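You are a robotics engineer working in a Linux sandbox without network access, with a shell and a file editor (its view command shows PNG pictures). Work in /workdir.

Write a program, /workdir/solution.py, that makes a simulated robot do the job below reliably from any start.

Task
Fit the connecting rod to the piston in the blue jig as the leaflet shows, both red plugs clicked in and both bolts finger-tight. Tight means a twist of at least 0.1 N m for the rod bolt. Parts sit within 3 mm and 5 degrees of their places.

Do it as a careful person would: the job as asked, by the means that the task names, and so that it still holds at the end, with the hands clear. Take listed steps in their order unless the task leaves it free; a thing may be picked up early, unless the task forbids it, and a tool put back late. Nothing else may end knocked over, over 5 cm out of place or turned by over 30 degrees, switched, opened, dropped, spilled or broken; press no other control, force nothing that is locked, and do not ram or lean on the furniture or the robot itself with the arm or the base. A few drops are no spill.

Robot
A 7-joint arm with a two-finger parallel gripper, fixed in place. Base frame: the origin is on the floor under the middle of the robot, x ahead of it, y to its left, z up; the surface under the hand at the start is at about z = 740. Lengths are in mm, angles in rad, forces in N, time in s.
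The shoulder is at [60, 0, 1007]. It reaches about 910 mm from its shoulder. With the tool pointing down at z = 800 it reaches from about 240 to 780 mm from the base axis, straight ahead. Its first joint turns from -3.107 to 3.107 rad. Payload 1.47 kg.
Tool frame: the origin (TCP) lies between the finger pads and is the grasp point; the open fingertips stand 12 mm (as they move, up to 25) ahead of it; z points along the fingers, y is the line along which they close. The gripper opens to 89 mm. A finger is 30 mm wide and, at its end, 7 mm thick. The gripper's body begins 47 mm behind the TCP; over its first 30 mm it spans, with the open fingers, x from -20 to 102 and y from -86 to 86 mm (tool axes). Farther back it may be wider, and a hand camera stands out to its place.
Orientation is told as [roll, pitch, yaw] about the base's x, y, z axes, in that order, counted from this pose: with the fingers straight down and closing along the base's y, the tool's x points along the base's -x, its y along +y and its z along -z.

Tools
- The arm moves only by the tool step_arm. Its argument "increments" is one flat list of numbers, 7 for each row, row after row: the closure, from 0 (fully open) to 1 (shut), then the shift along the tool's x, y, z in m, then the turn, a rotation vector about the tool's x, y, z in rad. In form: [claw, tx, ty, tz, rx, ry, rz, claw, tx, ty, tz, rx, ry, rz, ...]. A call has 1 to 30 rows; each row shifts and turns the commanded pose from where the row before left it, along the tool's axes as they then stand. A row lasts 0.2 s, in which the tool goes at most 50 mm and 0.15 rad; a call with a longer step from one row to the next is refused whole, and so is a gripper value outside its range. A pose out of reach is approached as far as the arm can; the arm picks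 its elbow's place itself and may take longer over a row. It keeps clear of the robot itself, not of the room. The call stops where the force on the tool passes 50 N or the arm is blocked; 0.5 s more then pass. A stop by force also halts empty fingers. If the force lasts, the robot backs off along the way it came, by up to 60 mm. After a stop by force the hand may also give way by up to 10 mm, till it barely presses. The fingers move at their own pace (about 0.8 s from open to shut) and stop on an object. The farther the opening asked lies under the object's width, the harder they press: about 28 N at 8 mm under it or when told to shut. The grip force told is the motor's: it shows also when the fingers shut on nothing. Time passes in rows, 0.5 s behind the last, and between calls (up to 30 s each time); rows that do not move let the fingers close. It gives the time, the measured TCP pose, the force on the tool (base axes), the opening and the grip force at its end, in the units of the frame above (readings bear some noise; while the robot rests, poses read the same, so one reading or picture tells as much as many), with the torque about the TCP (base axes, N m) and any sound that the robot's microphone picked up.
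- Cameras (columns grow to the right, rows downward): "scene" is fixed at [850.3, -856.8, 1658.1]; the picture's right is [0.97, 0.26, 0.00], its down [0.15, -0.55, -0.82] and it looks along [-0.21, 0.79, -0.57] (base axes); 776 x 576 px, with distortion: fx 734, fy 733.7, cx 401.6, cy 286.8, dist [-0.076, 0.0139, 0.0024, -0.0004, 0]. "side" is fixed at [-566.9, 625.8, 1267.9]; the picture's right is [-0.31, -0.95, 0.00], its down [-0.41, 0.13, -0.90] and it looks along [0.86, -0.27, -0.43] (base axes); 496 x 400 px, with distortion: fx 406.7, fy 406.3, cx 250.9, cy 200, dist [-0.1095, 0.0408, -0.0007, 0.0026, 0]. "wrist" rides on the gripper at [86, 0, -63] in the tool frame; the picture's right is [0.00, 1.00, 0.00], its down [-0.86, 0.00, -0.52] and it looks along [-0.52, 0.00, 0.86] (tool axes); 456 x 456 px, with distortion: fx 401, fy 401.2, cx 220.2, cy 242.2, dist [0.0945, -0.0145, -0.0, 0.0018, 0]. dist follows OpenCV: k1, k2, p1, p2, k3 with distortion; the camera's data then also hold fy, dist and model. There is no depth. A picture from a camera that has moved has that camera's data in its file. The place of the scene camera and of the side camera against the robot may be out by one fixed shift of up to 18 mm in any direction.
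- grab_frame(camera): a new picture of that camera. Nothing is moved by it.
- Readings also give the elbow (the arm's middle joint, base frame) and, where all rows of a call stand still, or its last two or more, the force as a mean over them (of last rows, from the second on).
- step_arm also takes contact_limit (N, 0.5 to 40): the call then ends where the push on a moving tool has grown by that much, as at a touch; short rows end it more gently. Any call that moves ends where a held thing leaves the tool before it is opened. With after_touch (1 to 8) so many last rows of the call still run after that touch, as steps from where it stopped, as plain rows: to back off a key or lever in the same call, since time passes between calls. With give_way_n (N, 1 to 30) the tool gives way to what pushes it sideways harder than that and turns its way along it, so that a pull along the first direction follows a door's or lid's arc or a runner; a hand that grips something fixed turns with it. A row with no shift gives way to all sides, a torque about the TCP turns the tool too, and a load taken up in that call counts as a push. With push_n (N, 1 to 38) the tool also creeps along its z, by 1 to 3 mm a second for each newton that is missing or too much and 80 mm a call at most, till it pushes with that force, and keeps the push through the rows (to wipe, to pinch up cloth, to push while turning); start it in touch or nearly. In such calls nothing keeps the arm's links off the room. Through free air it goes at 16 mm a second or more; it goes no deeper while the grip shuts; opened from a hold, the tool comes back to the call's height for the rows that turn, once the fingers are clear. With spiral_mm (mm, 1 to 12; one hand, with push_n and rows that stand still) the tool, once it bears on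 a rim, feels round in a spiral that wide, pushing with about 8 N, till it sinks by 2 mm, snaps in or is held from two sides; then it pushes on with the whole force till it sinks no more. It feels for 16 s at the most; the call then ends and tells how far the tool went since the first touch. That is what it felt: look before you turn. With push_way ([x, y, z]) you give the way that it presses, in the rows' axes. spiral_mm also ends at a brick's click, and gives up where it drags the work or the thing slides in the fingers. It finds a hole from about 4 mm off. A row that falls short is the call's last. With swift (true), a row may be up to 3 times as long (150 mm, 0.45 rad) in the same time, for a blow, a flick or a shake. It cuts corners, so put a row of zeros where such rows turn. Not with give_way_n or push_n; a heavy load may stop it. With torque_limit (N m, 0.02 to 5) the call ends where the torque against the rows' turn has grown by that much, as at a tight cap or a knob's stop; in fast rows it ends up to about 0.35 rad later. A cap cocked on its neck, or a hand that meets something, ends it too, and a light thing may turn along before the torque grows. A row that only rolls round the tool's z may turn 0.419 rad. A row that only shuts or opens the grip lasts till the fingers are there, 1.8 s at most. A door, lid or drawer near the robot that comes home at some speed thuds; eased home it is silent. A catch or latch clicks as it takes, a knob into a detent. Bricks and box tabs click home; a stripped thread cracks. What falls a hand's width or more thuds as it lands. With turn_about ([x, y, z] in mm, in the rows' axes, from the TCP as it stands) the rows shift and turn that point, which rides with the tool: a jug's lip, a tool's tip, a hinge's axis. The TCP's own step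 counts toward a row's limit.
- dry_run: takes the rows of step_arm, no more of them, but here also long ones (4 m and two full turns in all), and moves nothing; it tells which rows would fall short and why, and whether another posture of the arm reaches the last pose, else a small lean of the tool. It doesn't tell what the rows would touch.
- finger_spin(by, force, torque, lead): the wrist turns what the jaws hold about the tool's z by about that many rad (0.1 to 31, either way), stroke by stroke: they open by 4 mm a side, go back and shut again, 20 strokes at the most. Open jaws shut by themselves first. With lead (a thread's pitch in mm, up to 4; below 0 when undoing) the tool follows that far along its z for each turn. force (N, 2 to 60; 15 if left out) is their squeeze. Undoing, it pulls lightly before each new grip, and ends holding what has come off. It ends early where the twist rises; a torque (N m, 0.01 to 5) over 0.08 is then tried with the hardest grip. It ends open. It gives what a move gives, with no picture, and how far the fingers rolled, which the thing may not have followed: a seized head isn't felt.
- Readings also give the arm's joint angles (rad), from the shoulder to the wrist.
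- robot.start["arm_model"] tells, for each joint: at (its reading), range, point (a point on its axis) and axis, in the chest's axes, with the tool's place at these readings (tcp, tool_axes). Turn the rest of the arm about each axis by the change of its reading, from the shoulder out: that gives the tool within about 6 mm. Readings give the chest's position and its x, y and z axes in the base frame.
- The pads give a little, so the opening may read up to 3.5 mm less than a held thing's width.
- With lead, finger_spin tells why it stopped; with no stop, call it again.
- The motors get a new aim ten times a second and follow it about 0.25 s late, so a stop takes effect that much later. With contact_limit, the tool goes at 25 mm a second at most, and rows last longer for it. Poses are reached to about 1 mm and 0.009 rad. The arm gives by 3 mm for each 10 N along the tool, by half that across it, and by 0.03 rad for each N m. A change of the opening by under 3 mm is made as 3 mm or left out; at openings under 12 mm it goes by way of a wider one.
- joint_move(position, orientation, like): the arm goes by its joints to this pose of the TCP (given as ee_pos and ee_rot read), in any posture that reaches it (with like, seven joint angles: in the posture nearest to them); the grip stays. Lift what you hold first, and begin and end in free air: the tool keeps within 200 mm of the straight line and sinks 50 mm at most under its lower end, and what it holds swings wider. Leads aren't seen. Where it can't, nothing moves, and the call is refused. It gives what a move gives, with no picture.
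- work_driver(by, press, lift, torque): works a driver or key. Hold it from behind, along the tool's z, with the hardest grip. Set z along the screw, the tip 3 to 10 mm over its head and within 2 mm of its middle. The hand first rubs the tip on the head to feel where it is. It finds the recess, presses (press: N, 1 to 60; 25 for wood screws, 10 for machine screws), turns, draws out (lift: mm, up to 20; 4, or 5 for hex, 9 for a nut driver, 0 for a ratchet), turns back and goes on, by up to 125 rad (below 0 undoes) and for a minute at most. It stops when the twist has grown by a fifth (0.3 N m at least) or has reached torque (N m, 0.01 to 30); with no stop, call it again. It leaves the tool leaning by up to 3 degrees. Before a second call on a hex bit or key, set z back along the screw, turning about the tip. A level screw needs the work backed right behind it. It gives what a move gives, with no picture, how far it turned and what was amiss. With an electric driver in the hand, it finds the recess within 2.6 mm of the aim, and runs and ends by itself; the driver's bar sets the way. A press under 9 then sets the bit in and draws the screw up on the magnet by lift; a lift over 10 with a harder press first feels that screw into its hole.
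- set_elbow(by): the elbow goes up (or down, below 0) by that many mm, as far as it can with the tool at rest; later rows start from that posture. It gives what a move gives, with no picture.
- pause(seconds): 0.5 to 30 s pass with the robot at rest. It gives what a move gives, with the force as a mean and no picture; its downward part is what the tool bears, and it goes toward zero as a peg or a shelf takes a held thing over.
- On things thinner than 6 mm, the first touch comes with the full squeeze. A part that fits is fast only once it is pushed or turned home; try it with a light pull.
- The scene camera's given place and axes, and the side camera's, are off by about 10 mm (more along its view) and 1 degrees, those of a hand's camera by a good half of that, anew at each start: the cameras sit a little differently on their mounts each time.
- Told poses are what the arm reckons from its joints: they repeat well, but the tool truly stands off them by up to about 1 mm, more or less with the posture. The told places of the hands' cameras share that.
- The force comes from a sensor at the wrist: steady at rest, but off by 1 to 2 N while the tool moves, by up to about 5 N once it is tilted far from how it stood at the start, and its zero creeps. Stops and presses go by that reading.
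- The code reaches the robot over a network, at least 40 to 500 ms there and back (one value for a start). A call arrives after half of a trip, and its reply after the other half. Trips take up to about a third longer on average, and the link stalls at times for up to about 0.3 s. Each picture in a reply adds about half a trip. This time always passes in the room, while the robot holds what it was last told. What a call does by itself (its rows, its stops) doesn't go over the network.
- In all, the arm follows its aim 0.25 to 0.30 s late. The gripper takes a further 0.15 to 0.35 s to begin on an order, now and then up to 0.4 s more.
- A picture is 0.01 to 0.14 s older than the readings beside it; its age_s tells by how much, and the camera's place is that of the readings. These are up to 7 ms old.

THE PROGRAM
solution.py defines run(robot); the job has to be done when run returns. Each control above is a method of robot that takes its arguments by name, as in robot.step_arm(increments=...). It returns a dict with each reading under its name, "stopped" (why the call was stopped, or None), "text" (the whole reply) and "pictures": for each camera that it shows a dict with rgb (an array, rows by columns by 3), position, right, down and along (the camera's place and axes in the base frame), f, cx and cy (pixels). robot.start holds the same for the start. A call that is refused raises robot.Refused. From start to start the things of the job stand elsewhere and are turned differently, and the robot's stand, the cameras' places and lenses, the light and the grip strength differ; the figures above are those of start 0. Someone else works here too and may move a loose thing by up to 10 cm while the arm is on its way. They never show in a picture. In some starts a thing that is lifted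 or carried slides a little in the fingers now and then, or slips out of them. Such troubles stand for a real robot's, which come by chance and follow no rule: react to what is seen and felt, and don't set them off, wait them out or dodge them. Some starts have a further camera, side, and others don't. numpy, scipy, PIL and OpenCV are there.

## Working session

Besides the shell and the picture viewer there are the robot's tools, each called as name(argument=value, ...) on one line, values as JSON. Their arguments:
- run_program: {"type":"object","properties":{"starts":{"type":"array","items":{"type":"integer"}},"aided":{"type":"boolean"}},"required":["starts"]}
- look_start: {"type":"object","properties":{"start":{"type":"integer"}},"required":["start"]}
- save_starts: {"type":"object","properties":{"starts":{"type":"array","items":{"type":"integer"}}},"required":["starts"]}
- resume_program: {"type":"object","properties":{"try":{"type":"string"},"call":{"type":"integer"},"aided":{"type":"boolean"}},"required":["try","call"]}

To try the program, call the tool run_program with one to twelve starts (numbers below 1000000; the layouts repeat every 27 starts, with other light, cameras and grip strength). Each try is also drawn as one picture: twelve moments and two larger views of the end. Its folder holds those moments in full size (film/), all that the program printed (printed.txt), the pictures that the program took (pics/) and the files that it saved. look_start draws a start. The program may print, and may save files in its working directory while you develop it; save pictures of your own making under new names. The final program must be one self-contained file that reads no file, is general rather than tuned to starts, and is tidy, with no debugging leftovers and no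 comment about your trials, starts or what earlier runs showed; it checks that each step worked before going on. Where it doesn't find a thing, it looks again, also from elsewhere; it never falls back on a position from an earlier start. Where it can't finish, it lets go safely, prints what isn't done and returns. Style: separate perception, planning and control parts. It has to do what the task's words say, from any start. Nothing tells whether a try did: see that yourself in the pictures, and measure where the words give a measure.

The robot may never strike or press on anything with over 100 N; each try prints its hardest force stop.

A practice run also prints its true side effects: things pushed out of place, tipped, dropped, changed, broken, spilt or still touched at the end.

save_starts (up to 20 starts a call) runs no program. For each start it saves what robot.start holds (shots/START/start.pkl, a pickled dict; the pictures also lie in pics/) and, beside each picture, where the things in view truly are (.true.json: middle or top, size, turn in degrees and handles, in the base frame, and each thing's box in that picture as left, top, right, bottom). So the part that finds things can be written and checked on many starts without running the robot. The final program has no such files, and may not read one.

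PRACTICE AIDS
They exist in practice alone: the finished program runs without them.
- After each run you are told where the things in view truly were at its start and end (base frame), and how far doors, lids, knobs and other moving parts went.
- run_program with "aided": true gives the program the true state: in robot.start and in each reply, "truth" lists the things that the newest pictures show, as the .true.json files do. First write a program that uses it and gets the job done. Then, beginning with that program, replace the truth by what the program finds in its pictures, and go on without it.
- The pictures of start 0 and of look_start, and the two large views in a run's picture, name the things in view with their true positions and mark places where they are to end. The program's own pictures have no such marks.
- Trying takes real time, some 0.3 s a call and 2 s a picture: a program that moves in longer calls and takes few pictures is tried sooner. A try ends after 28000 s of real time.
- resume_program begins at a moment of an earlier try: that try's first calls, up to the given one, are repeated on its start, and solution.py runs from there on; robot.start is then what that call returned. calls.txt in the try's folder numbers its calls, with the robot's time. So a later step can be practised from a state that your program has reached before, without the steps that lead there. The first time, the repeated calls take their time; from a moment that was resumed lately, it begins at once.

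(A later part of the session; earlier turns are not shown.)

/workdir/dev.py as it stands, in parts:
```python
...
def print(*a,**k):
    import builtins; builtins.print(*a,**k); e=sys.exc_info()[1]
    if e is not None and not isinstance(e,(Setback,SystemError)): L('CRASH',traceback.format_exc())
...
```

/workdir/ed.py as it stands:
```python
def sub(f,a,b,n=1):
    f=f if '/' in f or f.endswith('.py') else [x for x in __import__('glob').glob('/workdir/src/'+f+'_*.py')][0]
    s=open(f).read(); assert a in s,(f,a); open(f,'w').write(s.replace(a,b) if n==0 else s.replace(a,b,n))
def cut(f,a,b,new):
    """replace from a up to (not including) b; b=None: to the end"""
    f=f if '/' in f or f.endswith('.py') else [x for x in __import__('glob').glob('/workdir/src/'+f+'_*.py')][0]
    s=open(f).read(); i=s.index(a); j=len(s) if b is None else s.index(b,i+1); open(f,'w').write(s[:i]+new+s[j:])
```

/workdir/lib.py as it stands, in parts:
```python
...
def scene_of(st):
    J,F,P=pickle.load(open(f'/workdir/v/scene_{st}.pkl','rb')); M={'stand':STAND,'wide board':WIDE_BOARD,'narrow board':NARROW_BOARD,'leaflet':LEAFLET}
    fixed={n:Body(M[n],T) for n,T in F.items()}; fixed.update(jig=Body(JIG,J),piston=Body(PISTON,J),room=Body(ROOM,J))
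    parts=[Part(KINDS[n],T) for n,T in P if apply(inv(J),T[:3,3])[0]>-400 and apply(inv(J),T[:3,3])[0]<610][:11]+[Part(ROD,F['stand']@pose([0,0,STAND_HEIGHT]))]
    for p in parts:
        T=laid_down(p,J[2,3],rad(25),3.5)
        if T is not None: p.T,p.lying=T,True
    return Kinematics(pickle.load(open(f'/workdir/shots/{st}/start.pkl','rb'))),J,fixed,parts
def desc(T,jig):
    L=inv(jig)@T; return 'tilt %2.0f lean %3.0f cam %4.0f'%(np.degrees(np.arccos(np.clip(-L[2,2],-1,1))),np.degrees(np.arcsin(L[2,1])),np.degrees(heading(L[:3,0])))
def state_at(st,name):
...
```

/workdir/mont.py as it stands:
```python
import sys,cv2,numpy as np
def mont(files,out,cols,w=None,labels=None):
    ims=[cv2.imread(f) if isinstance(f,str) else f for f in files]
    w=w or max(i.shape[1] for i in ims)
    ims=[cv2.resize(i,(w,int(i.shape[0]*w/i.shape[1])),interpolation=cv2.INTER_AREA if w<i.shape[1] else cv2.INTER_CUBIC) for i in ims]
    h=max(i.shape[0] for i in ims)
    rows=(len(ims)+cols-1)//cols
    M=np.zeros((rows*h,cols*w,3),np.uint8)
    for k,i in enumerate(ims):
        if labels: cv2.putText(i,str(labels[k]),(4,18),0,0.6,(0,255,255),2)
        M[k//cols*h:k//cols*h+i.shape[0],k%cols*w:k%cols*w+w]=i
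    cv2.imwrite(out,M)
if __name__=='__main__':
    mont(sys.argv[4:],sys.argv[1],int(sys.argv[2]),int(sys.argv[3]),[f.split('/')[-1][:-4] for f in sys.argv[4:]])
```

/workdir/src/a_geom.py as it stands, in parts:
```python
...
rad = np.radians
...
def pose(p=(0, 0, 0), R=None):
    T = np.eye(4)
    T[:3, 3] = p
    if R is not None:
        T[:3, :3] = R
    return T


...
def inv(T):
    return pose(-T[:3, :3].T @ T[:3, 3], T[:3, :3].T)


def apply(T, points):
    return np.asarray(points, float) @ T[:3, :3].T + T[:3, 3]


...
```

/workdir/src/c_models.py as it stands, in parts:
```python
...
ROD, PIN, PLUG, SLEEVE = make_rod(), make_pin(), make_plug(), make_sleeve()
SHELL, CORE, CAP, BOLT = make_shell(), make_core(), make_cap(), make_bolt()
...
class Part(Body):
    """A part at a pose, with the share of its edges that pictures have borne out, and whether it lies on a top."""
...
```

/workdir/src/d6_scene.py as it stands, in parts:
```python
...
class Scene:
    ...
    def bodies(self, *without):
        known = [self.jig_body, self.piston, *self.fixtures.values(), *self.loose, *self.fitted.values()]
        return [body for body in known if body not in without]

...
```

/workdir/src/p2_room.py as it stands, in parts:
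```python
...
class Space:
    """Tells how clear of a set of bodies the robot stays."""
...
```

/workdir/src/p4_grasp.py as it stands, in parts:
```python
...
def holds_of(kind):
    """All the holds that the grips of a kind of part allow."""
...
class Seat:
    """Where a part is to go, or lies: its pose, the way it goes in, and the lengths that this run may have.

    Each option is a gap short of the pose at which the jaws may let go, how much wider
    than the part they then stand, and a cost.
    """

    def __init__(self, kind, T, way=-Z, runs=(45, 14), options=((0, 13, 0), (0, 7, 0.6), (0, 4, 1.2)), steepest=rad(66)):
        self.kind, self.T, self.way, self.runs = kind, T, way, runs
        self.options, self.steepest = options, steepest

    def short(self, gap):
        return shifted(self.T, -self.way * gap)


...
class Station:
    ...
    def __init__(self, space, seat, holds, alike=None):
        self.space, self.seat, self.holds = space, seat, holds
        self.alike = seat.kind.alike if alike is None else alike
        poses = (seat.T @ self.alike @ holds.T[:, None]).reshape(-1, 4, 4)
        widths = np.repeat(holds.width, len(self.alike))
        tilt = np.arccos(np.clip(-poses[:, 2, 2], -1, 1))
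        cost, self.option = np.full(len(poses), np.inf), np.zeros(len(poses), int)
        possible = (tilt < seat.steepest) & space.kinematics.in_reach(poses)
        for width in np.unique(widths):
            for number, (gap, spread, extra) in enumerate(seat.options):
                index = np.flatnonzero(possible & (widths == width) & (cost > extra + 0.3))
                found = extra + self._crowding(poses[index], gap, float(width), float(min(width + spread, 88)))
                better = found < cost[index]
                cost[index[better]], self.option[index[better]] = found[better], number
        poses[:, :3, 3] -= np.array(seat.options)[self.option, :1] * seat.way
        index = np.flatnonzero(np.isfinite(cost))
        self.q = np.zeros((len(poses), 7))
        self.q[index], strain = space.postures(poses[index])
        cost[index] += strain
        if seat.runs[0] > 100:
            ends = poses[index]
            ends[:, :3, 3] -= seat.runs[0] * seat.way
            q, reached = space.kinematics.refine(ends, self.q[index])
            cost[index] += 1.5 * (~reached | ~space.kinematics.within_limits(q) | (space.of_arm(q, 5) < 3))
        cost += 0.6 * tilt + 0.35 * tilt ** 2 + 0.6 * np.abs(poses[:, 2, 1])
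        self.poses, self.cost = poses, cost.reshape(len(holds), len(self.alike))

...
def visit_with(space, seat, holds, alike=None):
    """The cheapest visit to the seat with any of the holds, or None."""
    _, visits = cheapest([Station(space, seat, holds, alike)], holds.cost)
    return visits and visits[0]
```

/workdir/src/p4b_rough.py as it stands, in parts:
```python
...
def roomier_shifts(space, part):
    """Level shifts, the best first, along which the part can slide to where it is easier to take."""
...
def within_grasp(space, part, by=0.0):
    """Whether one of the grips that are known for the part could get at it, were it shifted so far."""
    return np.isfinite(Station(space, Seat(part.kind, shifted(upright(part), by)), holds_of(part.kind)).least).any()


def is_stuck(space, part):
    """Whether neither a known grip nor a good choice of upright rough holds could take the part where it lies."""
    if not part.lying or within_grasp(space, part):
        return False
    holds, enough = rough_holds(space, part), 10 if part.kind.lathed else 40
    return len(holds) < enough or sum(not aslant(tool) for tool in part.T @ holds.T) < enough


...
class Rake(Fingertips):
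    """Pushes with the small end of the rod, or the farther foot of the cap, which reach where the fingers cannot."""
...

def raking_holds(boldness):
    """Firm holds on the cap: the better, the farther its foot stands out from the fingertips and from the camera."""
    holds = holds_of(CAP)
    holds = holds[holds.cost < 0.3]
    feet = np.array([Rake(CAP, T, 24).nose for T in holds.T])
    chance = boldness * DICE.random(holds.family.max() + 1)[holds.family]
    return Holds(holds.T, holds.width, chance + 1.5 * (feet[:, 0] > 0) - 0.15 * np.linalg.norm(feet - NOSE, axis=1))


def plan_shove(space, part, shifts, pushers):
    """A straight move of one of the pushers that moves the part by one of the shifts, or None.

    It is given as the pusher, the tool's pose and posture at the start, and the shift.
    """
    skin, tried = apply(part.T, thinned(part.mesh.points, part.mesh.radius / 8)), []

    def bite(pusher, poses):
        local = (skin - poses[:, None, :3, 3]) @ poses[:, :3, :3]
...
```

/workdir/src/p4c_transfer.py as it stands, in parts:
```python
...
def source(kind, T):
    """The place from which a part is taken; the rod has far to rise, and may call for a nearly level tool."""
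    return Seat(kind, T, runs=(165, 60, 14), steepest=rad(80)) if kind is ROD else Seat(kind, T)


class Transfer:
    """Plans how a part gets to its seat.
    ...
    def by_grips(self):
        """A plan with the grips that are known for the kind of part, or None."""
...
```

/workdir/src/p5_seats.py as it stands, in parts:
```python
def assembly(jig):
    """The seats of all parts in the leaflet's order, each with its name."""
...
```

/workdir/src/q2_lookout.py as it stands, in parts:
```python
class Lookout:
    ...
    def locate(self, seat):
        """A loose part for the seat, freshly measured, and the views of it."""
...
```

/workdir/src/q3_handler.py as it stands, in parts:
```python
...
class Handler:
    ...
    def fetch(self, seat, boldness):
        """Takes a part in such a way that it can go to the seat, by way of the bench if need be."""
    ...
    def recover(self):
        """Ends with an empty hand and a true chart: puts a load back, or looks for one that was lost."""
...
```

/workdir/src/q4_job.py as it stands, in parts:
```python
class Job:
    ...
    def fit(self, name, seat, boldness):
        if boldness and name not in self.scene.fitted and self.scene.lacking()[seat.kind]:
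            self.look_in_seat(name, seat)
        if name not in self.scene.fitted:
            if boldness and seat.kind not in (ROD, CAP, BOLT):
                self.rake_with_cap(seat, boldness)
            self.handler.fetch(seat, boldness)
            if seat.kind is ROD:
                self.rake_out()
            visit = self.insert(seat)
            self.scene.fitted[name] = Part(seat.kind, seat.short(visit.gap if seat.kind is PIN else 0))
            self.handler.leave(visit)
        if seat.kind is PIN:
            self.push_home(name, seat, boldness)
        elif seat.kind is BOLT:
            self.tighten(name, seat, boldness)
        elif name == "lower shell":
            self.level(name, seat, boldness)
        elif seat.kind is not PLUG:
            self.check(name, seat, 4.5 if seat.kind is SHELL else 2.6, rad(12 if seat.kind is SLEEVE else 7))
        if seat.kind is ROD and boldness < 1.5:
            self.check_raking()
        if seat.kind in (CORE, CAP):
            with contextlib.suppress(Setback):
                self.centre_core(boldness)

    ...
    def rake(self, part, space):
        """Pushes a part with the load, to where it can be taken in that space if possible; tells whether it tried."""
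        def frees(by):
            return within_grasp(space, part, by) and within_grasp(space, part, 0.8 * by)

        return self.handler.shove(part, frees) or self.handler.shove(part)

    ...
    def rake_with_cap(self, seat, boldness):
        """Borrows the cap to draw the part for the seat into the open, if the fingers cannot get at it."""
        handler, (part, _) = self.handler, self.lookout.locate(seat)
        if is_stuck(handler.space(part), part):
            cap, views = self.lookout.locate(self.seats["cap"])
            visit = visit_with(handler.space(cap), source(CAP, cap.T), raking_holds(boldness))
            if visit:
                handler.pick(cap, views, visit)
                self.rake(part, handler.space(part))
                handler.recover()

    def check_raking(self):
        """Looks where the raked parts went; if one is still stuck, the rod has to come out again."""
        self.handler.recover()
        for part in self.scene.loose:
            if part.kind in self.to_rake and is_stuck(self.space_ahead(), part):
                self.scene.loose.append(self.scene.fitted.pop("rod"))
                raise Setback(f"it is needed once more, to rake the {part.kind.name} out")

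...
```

```bash
cd /workdir; export OMP_NUM_THREADS=1 OPENBLAS_NUM_THREADS=1; grep -H "SHOVE " runs/04[4-9]*/log.txt runs/05*/log.txt runs/06[01]*/log.txt | grep " 24.0," | sed 's/runs.//; s/.log.txt: *//' | cut -c1-170; cat > t69.py <<'E'
from lib import *
# cap rake for the parts that are stuck at the start
for st in map(int,sys.argv[1:]):
    K,J,fixed,parts=scene_of(st); seats=assembly(J); built=[Part(x.kind,x.T) for x in seats.values() if x.kind is not BOLT]
    ahead=Space(K,[*fixed.values(),*built]); cap=[p for p in parts if p.kind is CAP][0]
    stuck=[p for p in parts if is_stuck(ahead,p)]
    if not stuck: print(st,'none',flush=True); continue
    v=visit_with(Space(K,[*fixed.values(),*[p for p in parts if p is not cap]]),source(CAP,cap.T),raking_holds(0))
    print(st,'cap at',apply(inv(J),cap.middle).round(),v and (desc(v.tool,J),Rake(CAP,v.hold,24).nose.round()),flush=True)
    for part in stuck:
        t=time.time(); p=None; how=''
        if v and part is not cap:
            space=Space(K,[*fixed.values(),*[p for p in parts if p is not cap and p is not part]]); S=roomier_shifts(space,part); r=[Rake(CAP,v.hold,24.)]
            p=plan_shove(space,part,filter(lambda by:within_grasp(ahead,part,by) and within_grasp(ahead,part,.8*by),S),r); how='frees'
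            if p is None: p=plan_shove(space,part,S,r); how='any'
        print('   ',part.kind.name,apply(inv(J),part.middle).round(),how,p and (apply(inv(J),p[1][:3,3]).round(),desc(p[1],J),(p[3]@J[:3,:2]).round()),'%.0fs'%(time.time()-t),flush=True)
E
(nohup python t69.py 8 9 26 10 24 25 12 > v/o1.txt 2>&1 &  nohup python t69.py 17 19 21 23 0 1 2 3 4 5 6 7 11 13 14 15 16 18 20 22 > v/o2.txt 2>&1 &) ; sleep 560; cat v/o1.txt v/o2.txt
```

```text
045_start13SHOVE sleeve [ 44.  114.7   8. ] lying 0.45 ('[ 50.3 103.8 142. ] tilt 18 lean 2 cam 161', 24.0, array([21., -6.])) 106s
045_start15SHOVE sleeve [ -3.1 130.1   7.9] lying 0.37 ('[-46.9 101.5 124.9] tilt 37 lean 10 cam -179', 24.0, array([-97.,   0.])) 83s
045_start16SHOVE sleeve [-18.5 141.1   8. ] lying 0.45 ('[-43.5 108.2 133.5] tilt 30 lean -10 cam 11', 24.0, array([-36., -10.])) 256s
045_start18SHOVE bolt [-196.4  -61.5   16.1] lying 0.48 ('[-171.2 -131.7  151.7] tilt 20 lean 0 cam 86', 24.0, array([-21.,   6.])) 492s
045_start18SHOVE sleeve [  7.3 113.1   7.9] lying 0.41 ('[ 71.9 110.7 149.4] tilt 19 lean 13 cam -68', 24.0, array([-50.,   0.])) 109s
045_start9SHOVE bolt [144.4 129.6   8.5] lying 0.39 ('[136.3 110.6 145.6] tilt 15 lean -2 cam -37', 24.0, array([97., -0.])) 64s
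048_start12SHOVE shell [ 65.4 107.   26.4] lying 0.47 ('[ 65.6 103.6 143.1] tilt 21 lean -13 cam 2', 24.0, array([127., -35.])) 69s
048_start19SHOVE pin [-29.4 104.7  13.5] lying 0.45 ('[-47.   98.5 125.5] tilt 36 lean 2 cam 13', 24.0, array([-62.,   0.])) 99s
048_start19SHOVE shell [400.8   5.1  -0. ] lying 0.61 ('[371.2  18.4 135.2] tilt 29 lean 3 cam 33', 24.0, array([-69., -69.])) 45s
048_start21SHOVE bolt [-128.4  120.3    8. ] lying 0.54 ('[-172.6  107.4  143.9] tilt 17 lean -0 cam -122', 24.0, array([ 26., -26.])) 230s
048_start21SHOVE shell [ 58.5 119.5  26.2] lying 0.60 ('[ 76.7 108.5 128.5] tilt 34 lean 0 cam 155', 24.0, array([ 26., -26.])) 90s
048_start23SHOVE core [134.7 115.3  28.1] lying 0.52 ('[153.3  91.7 144. ] tilt 25 lean 7 cam -29', 24.0, array([ 54., -31.])) 64s
051_start20SHOVE sleeve [ 10.4 113.3   7.7] lying 0.60 ('[104.9  96.9 131.4] tilt 31 lean -0 cam -10', 24.0, array([-62.,   0.])) 90s
057_start10SHOVE bolt [ 91.2 101.7   8.4] lying 0.44 ('[ 87.5  71.4 139.8] tilt 23 lean -0 cam 122', 24.0, array([94., 25.])) 69s
057_start26SHOVE core [157.  127.4  27.9] lying 0.39 ('[183.5 104.  126.2] tilt 37 lean 24 cam -59', 24.0, array([97., -0.])) 60s
058_start78SHOVE shell [402.9 113.8   0.2] lying 0.53 ('[365.8  92.  122.3] tilt 38 lean -0 cam 21', 24.0, array([-54., -31.])) 64s
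058_start80SHOVE core [156.9 126.9  28.1] lying 0.47 ('[128.6  93.5 147. ] tilt 16 lean -15 cam 24', 24.0, array([60., 16.])) 49s
058_start80SHOVE shell [  2.3 129.9  26.5] lying 0.52 ('[ 25.5 107.6 143.9] tilt 41 lean 10 cam 174', 24.0, array([ 91., -25.])) 73s
059_start107SHOVE shell [  2.2 129.9  26.4] lying 0.51 ('[-111.1  103.9  139.8] tilt 34 lean -31 cam -80', 24.0, array([ 36., -10.])) 201s
061_start116SHOVE cap [400.4 110.5   0. ] lying 0.49 ('[340.8 106.6 138.5] tilt 26 lean -12 cam 6', 24.0, array([ 18., -32.])) 86s
061_start116SHOVE sleeve [ 54.5 124.7   7.9] lying 0.49 ('[ 66.8 112.2 145.5] tilt 19 lean 18 cam -152', 24.0, array([  6., -21.])) 218s
061_start116SHOVE sleeve [ 56.7 111.5   7.9] lying 0.50 ('[ 61.7   7.8 121.2] tilt 43 lean -43 cam 15', 24.0, array([11., 19.])) 212s
061_start117SHOVE bolt [144.4 129.4   8.5] lying 0.40 ('[140.7 108.9 144.2] tilt 16 lean -1 cam -36', 24.0, array([97., -0.])) 57s
8 cap at [400. 111.  17.] None
    cap [400. 111.  17.]  None 0s
    sleeve [ 54. 125.   8.]  None 0s
9 cap at [427. -48.  17.] ('tilt  0 lean   0 cam  170', array([-48.,   0.,  32.]))
    bolt [138. 141.   7.] any None 144s
26 cap at [460. -97.  17.] ('tilt  0 lean  -0 cam  -63', array([-48.,   0.,  32.]))
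    shell [  2. 130.  13.] any None 154s
10 none
17 none
19 cap at [ 386. -121.   18.] ('tilt 20 lean  -0 cam  158', array([-42.,   0.,  49.]))
    pin [-29. 105.  13.] any None 344s
    shell [401.   5.  14.] frees (array([368.,  47.,  59.]), 'tilt 27 lean  24 cam  151', array([ -66., -114.])) 27s
```

```bash
cd /workdir; pkill -f t69.py; cat v/o1.txt v/o2.txt | tail -12; export OMP_NUM_THREADS=1 OPENBLAS_NUM_THREADS=1; python - <<'E'
from ed import *
T='/workdir/src/p4c_transfer.py'; B='/workdir/src/p4b_rough.py'; G='/workdir/src/p4_grasp.py'
cut(B,'def raking_holds(','def plan_shove(','''def raking_seat(jig):
    """A place in the air for the cap, which calls for a firm hold with a foot far ahead and away from the camera."""
    holds = holds_of(CAP)
    aside, _, ahead = np.transpose([Rake(CAP, T, 24).nose for T in holds.T])
    merits = np.where(holds.cost < 0.3, 0.3 * ahead + 0.15 * np.abs(aside) - 2.5 * (aside > 0), -np.inf)
    return Seat(CAP, jig @ pose((0, -120, 260)), bias=merits.max() - merits)


''')
sub(G,'''    than the part they then stand, and a cost.
    """

    def __init__(self, kind, T, way=-Z, runs=(45, 14), options=((0, 13, 0), (0, 7, 0.6), (0, 4, 1.2)), steepest=rad(66)):
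        self.kind, self.T, self.way, self.runs = kind, T, way, runs
        self.options, self.steepest = options, steepest
''','''    than the part they then stand, and a cost. The bias is a further cost for each of the part's holds.
    """

    def __init__(self, kind, T, way=-Z, runs=(45, 14), options=((0, 13, 0), (0, 7, 0.6), (0, 4, 1.2)), steepest=rad(66),
                 bias=0.0):
        self.kind, self.T, self.way, self.runs = kind, T, way, runs
        self.options, self.steepest, self.bias = options, steepest, bias
''')
sub(G,"self.poses, self.cost = poses, cost.reshape(len(holds), len(self.alike))","self.poses, self.cost = poses, cost.reshape(len(holds), len(self.alike)) + np.reshape(seat.bias, (-1, 1))")
cut('q4','            cap, views = self.lookout.locate(self.seats["cap"])','    def check_raking(','''            handler.fetch(raking_seat(self.scene.jig), boldness)
            self.rake(part, handler.space(part))
            handler.recover()

''')
sub('q4',"if boldness and seat.kind not in (ROD, CAP, BOLT):","if boldness % 1 and seat.kind not in (ROD, CAP, BOLT):")
E
cat > t70.py <<'E'
from lib import *
for st in map(int,sys.argv[1:]):
    jig,space,part,seat=state_at(st,'front sleeve'); cap=[b for b in space.bodies if getattr(b,'kind',None) is CAP][0]
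    space=Space(space.kinematics,[b for b in space.bodies[:-1] if b is not cap]); t=time.time(); seat=raking_seat(jig)
    tr=Transfer(space,jig,cap,seat,.5); r=tr.by_grips()
    print(st,apply(inv(jig),cap.middle).round(),'%.1f'%tr.to_place.min(),r and (desc(r[0].tool,jig),Rake(CAP,r[0].hold,24).nose.round(),'direct' if r[1] is seat else apply(inv(jig),r[1].T[:3,3]).round()),'%.0fs'%(time.time()-t),flush=True)
E
(timeout 500 python t70.py 0 2 4 6 8 10 12 14 > v/o1.txt 2>&1 &  timeout 500 python t70.py 7 9 17 19 24 26 > v/o2.txt 2>&1; wait); cat v/o1.txt v/o2.txt
```

```text
8 cap at [400. 111.  17.] None
    cap [400. 111.  17.]  None 0s
    sleeve [ 54. 125.   8.]  None 0s
9 cap at [427. -48.  17.] ('tilt  0 lean   0 cam  170', array([-48.,   0.,  32.]))
    bolt [138. 141.   7.] any None 144s
26 cap at [460. -97.  17.] ('tilt  0 lean  -0 cam  -63', array([-48.,   0.,  32.]))
    shell [  2. 130.  13.] any None 154s
10 none
17 none
19 cap at [ 386. -121.   18.] ('tilt 20 lean  -0 cam  158', array([-42.,   0.,  49.]))
    pin [-29. 105.  13.] any None 344s
    shell [401.   5.  14.] frees (array([368.,  47.,  59.]), 'tilt 27 lean  24 cam  151', array([ -66., -114.])) 27s
0 [424.   2.  17.] 0.9 ('tilt 30 lean   0 cam  -89', array([-38.,   0.,  54.]), 'direct') 0s
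2 [501.  -1.  17.] 1.1 ('tilt 30 lean  -0 cam -179', array([-38.,   0.,  54.]), 'direct') 1s
4 [454. -96.  17.] 1.0 ('tilt 30 lean  -0 cam  -19', array([-38.,   0.,  54.]), 'direct') 1s
6 [ 437. -124.   17.] 1.1 ('tilt 30 lean  -0 cam -172', array([-38.,   0.,  54.]), 'direct') 1s
8 [400. 111.  17.] 1.1 None 0s
10 [375. -77.  16.] 0.9 ('tilt 40 lean  -0 cam  116', array([-32.,   0.,  58.]), 'direct') 1s
12 [403. -80.  17.] 0.9 ('tilt 30 lean  -0 cam -148', array([-38.,   0.,  54.]), 'direct') 1s
14 [406. -64.  17.] 0.8 ('tilt 30 lean  -0 cam  154', array([-38.,   0.,  54.]), 'direct') 0s
7 [476. -58.  16.] 0.9 ('tilt 40 lean  -0 cam   38', array([-32.,   0.,  58.]), 'direct') 1s
9 [427. -48.  17.] 1.2 ('tilt 40 lean  -0 cam  -10', array([-32.,   0.,  58.]), 'direct') 1s
17 [457.  15.  17.] 1.0 ('tilt 40 lean  -0 cam -144', array([-32.,   0.,  58.]), 'direct') 1s
19 [ 386. -121.   18.] 0.8 ('tilt 40 lean  -0 cam  158', array([-32.,   0.,  58.]), 'direct') 0s
24 [384. -72.  17.] 0.8 ('tilt 30 lean   0 cam -103', array([-38.,   0.,  54.]), 'direct') 0s
26 [460. -97.  17.] 0.9 ('tilt 40 lean  -0 cam  -63', array([-32.,   0.,  58.]), 'direct') 1s
```

```bash
cd /workdir && ls && cat mk.sh && cat e_bold.py && wc -l src/*.py dev.py && ls -d runs/* 2>/dev/null | tail -20
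```

```text
D4.npy
dev.py
devlib.py
e1.py
e10.py
e11.py
e12.py
e13.py
e14.py
e15.py
e16.py
e17.py
e2.py
e3.py
e4.py
e5.py
e6.py
e7.py
e8.py
e9.py
e_bold.py
ed.py
f1.py
f2.py
f3.py
f4.py
f5.py
fd.py
fitdims.py
harness.py
jig1.pkl
jig4.pkl
lib.py
lib0.py
log.txt
m1.py
m10.py
m2.py
m3.py
m4.py
m5.py
m6.py
m7.py
m8.py
m9.py
meas.py
mk.sh
mont.py
old
pics
pics.py
roll.py
runs
shots
show.py
slips.py
solution.py
src
start0
sum.py
t0.py
t1.py
t10.py
t11.py
t12.py
t13.py
t14.py
t15.py
t16.py
t17.py
t18.py
t19.py
t2.py
t20.py
t21.py
t22.py
t23.py
t24.py
t25.py
t26.py
t27.py
t28.py
t29.py
t3.py
t30.py
t31.py
t32.py
t33.py
t34.py
t35.py
t36.py
t37.py
t38.py
t39.py
t4.py
t40.py
t41.py
t42.py
t43.py
t44.py
t45.py
t46.py
t47.py
t48.py
t49.py
t5.py
t50.py
t51.py
t52.py
t53.py
t6.py
t60.py
t61.py
t62.py
t63.py
t64.py
t65.py
t66.py
t67.py
t68.py
t69.py
t7.py
t70.py
t8.py
t9.py
t_kin.py
tr.py
truthlib.py
v
x1.py
x2.py
x3.py
x4.py
x5.py
x6.py
x7.py
x8.py
# mk.sh [RUN CALL [STEPS [experiment.py]]] : dev build, optionally resuming from a saved state
cat src/*.py dev.py > solution.py
if [ -n "$1" ]; then echo "RESUME='$(ls -d /workdir/runs/$1*/state_$2.pkl | tail -1)'; STEPS=${3:-20}" >> solution.py; fi
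if [ -n "$4" ]; then cat $4 >> solution.py; fi
python -m pyflakes solution.py 2>/dev/null | head
_fit=Job.fit
Job.fit=lambda j,n,s,b,first=[]: (first.append(n),_fit(j,n,s,b+.5*(n==first[0])))[1]
   127 src/a_geom.py
   163 src/b_mesh.py
   249 src/c_models.py
   170 src/d1_view.py
   114 src/d2_fit.py
    89 src/d3_jig.py
   146 src/d4_fixtures.py
    89 src/d5_parts.py
   108 src/d6_scene.py
    93 src/p1_kin.py
   122 src/p2_room.py
   130 src/p3_route.py
   170 src/p4_grasp.py
   240 src/p4b_rough.py
   141 src/p4c_transfer.py
    59 src/p5_seats.py
    48 src/p6_look.py
   162 src/q1_arm.py
   103 src/q2_lookout.py
   222 src/q3_handler.py
   244 src/q4_job.py
   118 dev.py
  3107 total
runs/057_start25
runs/057_start26
runs/058_start64
runs/058_start78
runs/058_start79
runs/058_start80
runs/059_start107
runs/059_start108
runs/059_start109
runs/059_start110
runs/060_start111
runs/060_start112
runs/060_start114
runs/060_start115
runs/060_start119
runs/061_start113
runs/061_start115
runs/061_start116
runs/061_start117
runs/062_start108
```

```bash
cd /workdir && cat src/q4_job.py
```

```text
class Job:
    """Works through the leaflet: brings each part to its seat, makes it fast, and checks it."""

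    TRIES = 7
    TIGHT = 0.15

    def __init__(self, arm, lookout):
        self.arm, self.lookout, self.scene, self.handler = arm, lookout, lookout.scene, Handler(arm, lookout)
        self.seats = assembly(self.scene.jig)
        self.to_do, self.to_rake = dict(self.seats), []

    def work(self):
        for name, seat in list(self.to_do.items()):
            for attempt in range(self.TRIES):
                try:
                    self.handler.recover()
                    self.fit(name, seat, 0.5 * attempt)
                    break
                except TROUBLES as setback:
                    print(f"{name}: {setback}")
            else:
                return
            del self.to_do[name]

    def fit(self, name, seat, boldness):
        if boldness and name not in self.scene.fitted and self.scene.lacking()[seat.kind]:
            self.look_in_seat(name, seat)
        if name not in self.scene.fitted:
            if boldness % 1 and seat.kind not in (ROD, CAP, BOLT):
                self.rake_with_cap(seat, boldness)
            self.handler.fetch(seat, boldness)
            if seat.kind is ROD:
                self.rake_out()
            visit = self.insert(seat)
            self.scene.fitted[name] = Part(seat.kind, seat.short(visit.gap if seat.kind is PIN else 0))
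            self.handler.leave(visit)
        if seat.kind is PIN:
            self.push_home(name, seat, boldness)
        elif seat.kind is BOLT:
            self.tighten(name, seat, boldness)
        elif name == "lower shell":
            self.level(name, seat, boldness)
        elif seat.kind is not PLUG:
            self.check(name, seat, 4.5 if seat.kind is SHELL else 2.6, rad(12 if seat.kind is SLEEVE else 7))
        if seat.kind is ROD and boldness < 1.5:
            self.check_raking()
        if seat.kind in (CORE, CAP):
            with contextlib.suppress(Setback):
                self.centre_core(boldness)

    def space_ahead(self):
        """The room that the hand will have when the parts are fitted."""
        scene = self.scene
        built = [Part(seat.kind, seat.T) for seat in self.seats.values() if seat.kind is not BOLT]
        return Space(self.arm.kinematics, [*scene.obstacles(*scene.loose, *scene.fitted.values()), *built])

    def rake(self, part, space):
        """Pushes a part with the load, to where it can be taken in that space if possible; tells whether it tried."""
        def frees(by):
            return within_grasp(space, part, by) and within_grasp(space, part, 0.8 * by)

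        return self.handler.shove(part, frees) or self.handler.shove(part)

    def rake_out(self):
        """Pushes the parts that the fingers could not get at into the open, with the rod that is in the hand."""
        ahead = self.space_ahead()
        stuck = [part for part in self.scene.loose if is_stuck(ahead, part)]
        self.to_rake = [part.kind for part in stuck]
        for part in stuck:
            with contextlib.suppress(Setback):
                if self.handler.holds_firmly() and not self.rake(part, ahead):
                    self.to_rake.remove(part.kind)

    def rake_with_cap(self, seat, boldness):
        """Borrows the cap to draw the part for the seat into the open, if the fingers cannot get at it."""
        handler, (part, _) = self.handler, self.lookout.locate(seat)
        if is_stuck(handler.space(part), part):
            handler.fetch(raking_seat(self.scene.jig), boldness)
            self.rake(part, handler.space(part))
            handler.recover()

    def check_raking(self):
        """Looks where the raked parts went; if one is still stuck, the rod has to come out again."""
        self.handler.recover()
        for part in self.scene.loose:
            if part.kind in self.to_rake and is_stuck(self.space_ahead(), part):
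                self.scene.loose.append(self.scene.fitted.pop("rod"))
                raise Setback(f"it is needed once more, to rake the {part.kind.name} out")

    def look_in_seat(self, name, seat):
        """Looks whether a part that was lost on its way has dropped into its seat, or stayed half in it."""
        views = self.lookout.close_look(Part(seat.kind, seat.short(10)), 3, (20, 40, 60))
        found = max((seated(Seat(seat.kind, seat.short(rise), seat.way), views, self.scene.bodies())
                     for rise in (0, 14, 28, 42)), key=lambda part: part.share)
        if found.share > 0.38 and seat.kind is PLUG:
            self.scene.loose.append(found)
        elif found.share > 0.38:
            self.scene.fitted[name] = found

    def insert(self, seat):
        """Brings the load into its seat, lining it up anew where it does not go in; gives the visit."""
        arm, handler = self.arm, self.handler
        for _ in range(3):
            visit = handler.line_up(seat)
            if (self.click_in if seat.kind is PLUG else self.put_in)(visit, seat):
                return visit
            if not handler.holds_load():
                raise Setback("it slipped out")
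            arm.shift(-seat.way * ((arm.aim[:3, 3] - visit.loaded[:3, 3]) @ seat.way), 3, 25)
        raise Setback("it does not go in")

    def put_in(self, visit, seat):
        """Lowers or slides the load in, feeling for the hole if it lands on the rim; tells whether it went in."""
        arm, handler = self.arm, self.handler
        heavy = seat.kind in (ROD, PIN)
        beyond = 0 if seat.kind in (PIN, BOLT) or seat is self.seats["upper shell"] else visit.gap + 3
        if handler.advance(visit, seat.way, beyond, 8 if heavy else 4) > 1.8 and handler.holds_load():
            arm.feel_in(seat.way, 8 if heavy else 5, 3)
            if handler.holds_load():
                handler.sight_load(self.lookout.picture())
        if not handler.holds_load():
            return False
        part = handler.load.part_at(arm.T)
        short = (apply(seat.T, part.mesh.middle) - part.middle) @ seat.way
        aside, angle = seat.kind.misfit(part.T, seat.short(short))
        return short < visit.gap + 2.2 and aside < 3 and angle < rad(8)

    def click_in(self, visit, seat):
        """Presses a plug in, ever harder; tells whether it clicked."""
        arm, handler, clicks = self.arm, self.handler, self.arm.clicks
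        handler.advance(visit, seat.way, 6, 8)
        for force in (12, 22, 36):
            if arm.clicks == clicks and handler.holds_load():
                arm.feel_in(seat.way, force, 2.5)
        if arm.clicks > clicks:
            arm.rest(2)
            arm.shift(arm.force / 6, 1.5, 20)
        return arm.clicks > clicks

    def reach_for(self, name, seat, holds, boldness):
        """Brings the empty hand to where it goes in to work on a fitted part with one of the holds."""
        holds.cost = holds.cost + boldness * DICE.random(len(holds))
        visit = visit_with(self.handler.space(self.scene.fitted[name]), seat, holds, AS_IT_IS)
        if visit is None:
            raise Setback("the hand cannot get at it")
        self.handler.approach(visit.loaded, visit.loaded_q, visit.width)
        self.handler.aim_by_sight(visit, self.lookout.picture())
        return visit

    def push_home(self, name, seat, boldness):
        """Pushes the pin to the piston's middle with the fingertips."""
        pin = self.scene.fitted[name]
        run = gap(pin.T, seat.T)[0] + 12
        visit = self.reach_for(name, Seat(PIN, seat.T, seat.way, [run], [(3, 0, 0)]), pin_pushes(), boldness)
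        short = self.handler.advance(visit, seat.way, 2.5, 20) + visit.gap
        pin.T = seat.short(max(short, 0))
        self.arm.shift(-seat.way * 16, 3, 20)
        if short > 2.8:
            raise Setback(f"it sticks {short:.0f} mm short of its place")

    def level(self, name, seat, boldness):
        """Presses the higher end of the lower shell flush with the rod's split face, till it lies level."""
        for allowed in (1, 1.5, 2, 2.5):
            views = self.check(name, seat, 5, rad(30))
            roll = shell_roll(seat, views, self.scene.bodies(self.scene.fitted[name]))
            if abs(roll) < rad(allowed):
                return
            visit = self.reach_for(name, Seat(SHELL, seat.T, -Z, [25], [(2, 0, 0)]), shell_presses(np.sign(roll)), boldness)
            self.handler.advance(visit, -Z, 8, 10)
            self.arm.slide(visit.loaded, 4, 30)
        raise Setback("it does not lie level")

    def centre_core(self, boldness):
        """Draws the core, and with it the shells, to the rod's middle by shutting the jaws on it, if it stands off."""
        arm, core, seat = self.arm, self.scene.fitted["core"], self.seats["core"]
        found = seated(seat, self.lookout.close_look(core, 2, (40, 60)), self.scene.bodies(core), 1.5)
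        if found.share > 0.22 and abs((found.middle - core.middle) @ self.scene.jig[:3, 0]) > 1:
            visit = self.reach_for("core", Seat(CORE, seat.T, -Z, [40], [(0, 0, 0)]), core_clamps(), boldness)
            if self.handler.advance(visit, -Z, 0, 5) < 2:
                arm.set_jaws(29)
                arm.set_jaws(visit.width)
            arm.slide(visit.loaded, 4, 10)

    def tighten(self, name, seat, boldness):
        """Screws a bolt in with the fingers till it is tight; one that has sunk past its thread is lifted into it."""
        self.check(name, seat, 9)
        arm, sunk = self.arm, gap(self.scene.fitted[name].T, seat.T)[0] < 3.5
        visit = self.reach_for(name, Seat(BOLT, seat.T, -Z, [35], [(0, 0, 0)]), bolt_turns(self.handler.space(), seat), boldness)
        if self.handler.advance(visit, -Z, 0, 5) > 2:
            arm.slide(visit.loaded, 4, 10)
            raise Setback("the fingers do not get round its head")
        if sunk:
            arm.set_jaws(0)
            arm.shift(12 * Z, 1, 5)
            arm.set_jaws(visit.width)
            arm.slide(visit.tool, 2, 5)
        tight = arm.screw(13, self.TIGHT, 11)
        arm.shift(35 * Z, 4, 10)
        if not tight:
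            raise Setback("it does not get tight")
        self.check(name, seat)

    def check(self, name, seat, slack=2.6, slant=rad(7)):
        """Looks whether a part sits in its seat, and gives the views; if it does not, it counts as loose again."""
        scene, part, views = self.scene, self.scene.fitted[name], []
        for slants in ((40, 60), (20, 50)):
            views += self.lookout.close_look(part, 2, slants)
            found = seated(seat, views, scene.bodies(part))
            distance, angle = seat.kind.misfit(found.T, seat.T)
            if found.share > 0.22 and distance < slack and angle < slant:
                part.T = found.T if distance > 2.6 else seat.T
                return views
        del scene.fitted[name]
        if found.share > 0.3:
            scene.loose.append(found)
            raise Setback(f"it sits {distance:.1f} mm and {math.degrees(angle):.0f} degrees off")
        self.lookout.search(seat.kind, part.middle)
        raise Setback("it is not in its place")

    def withdraw(self):
        """Empties the hand and draws the arm back from the bench."""
        self.handler.recover()
        self.handler.go_aloft()


def run(robot):
    arm = Arm(robot)
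    lookout = Lookout(arm)
    for attempt in range(3):
        try:
            lookout.survey(use_fixed_cameras=attempt == 0)
            break
        except TROUBLES as setback:
            print(f"survey: {setback}")
    if lookout.scene is None:
        print("Not done: nothing was fitted, as the jig was not found.")
        return
    job = Job(arm, lookout)
    job.work()
    try:
        job.withdraw()
    except TROUBLES as setback:
        print(f"withdrawing: {setback}")
    print(f"Not done: {', '.join(job.to_do)}." if job.to_do else "All parts are fitted.")
```

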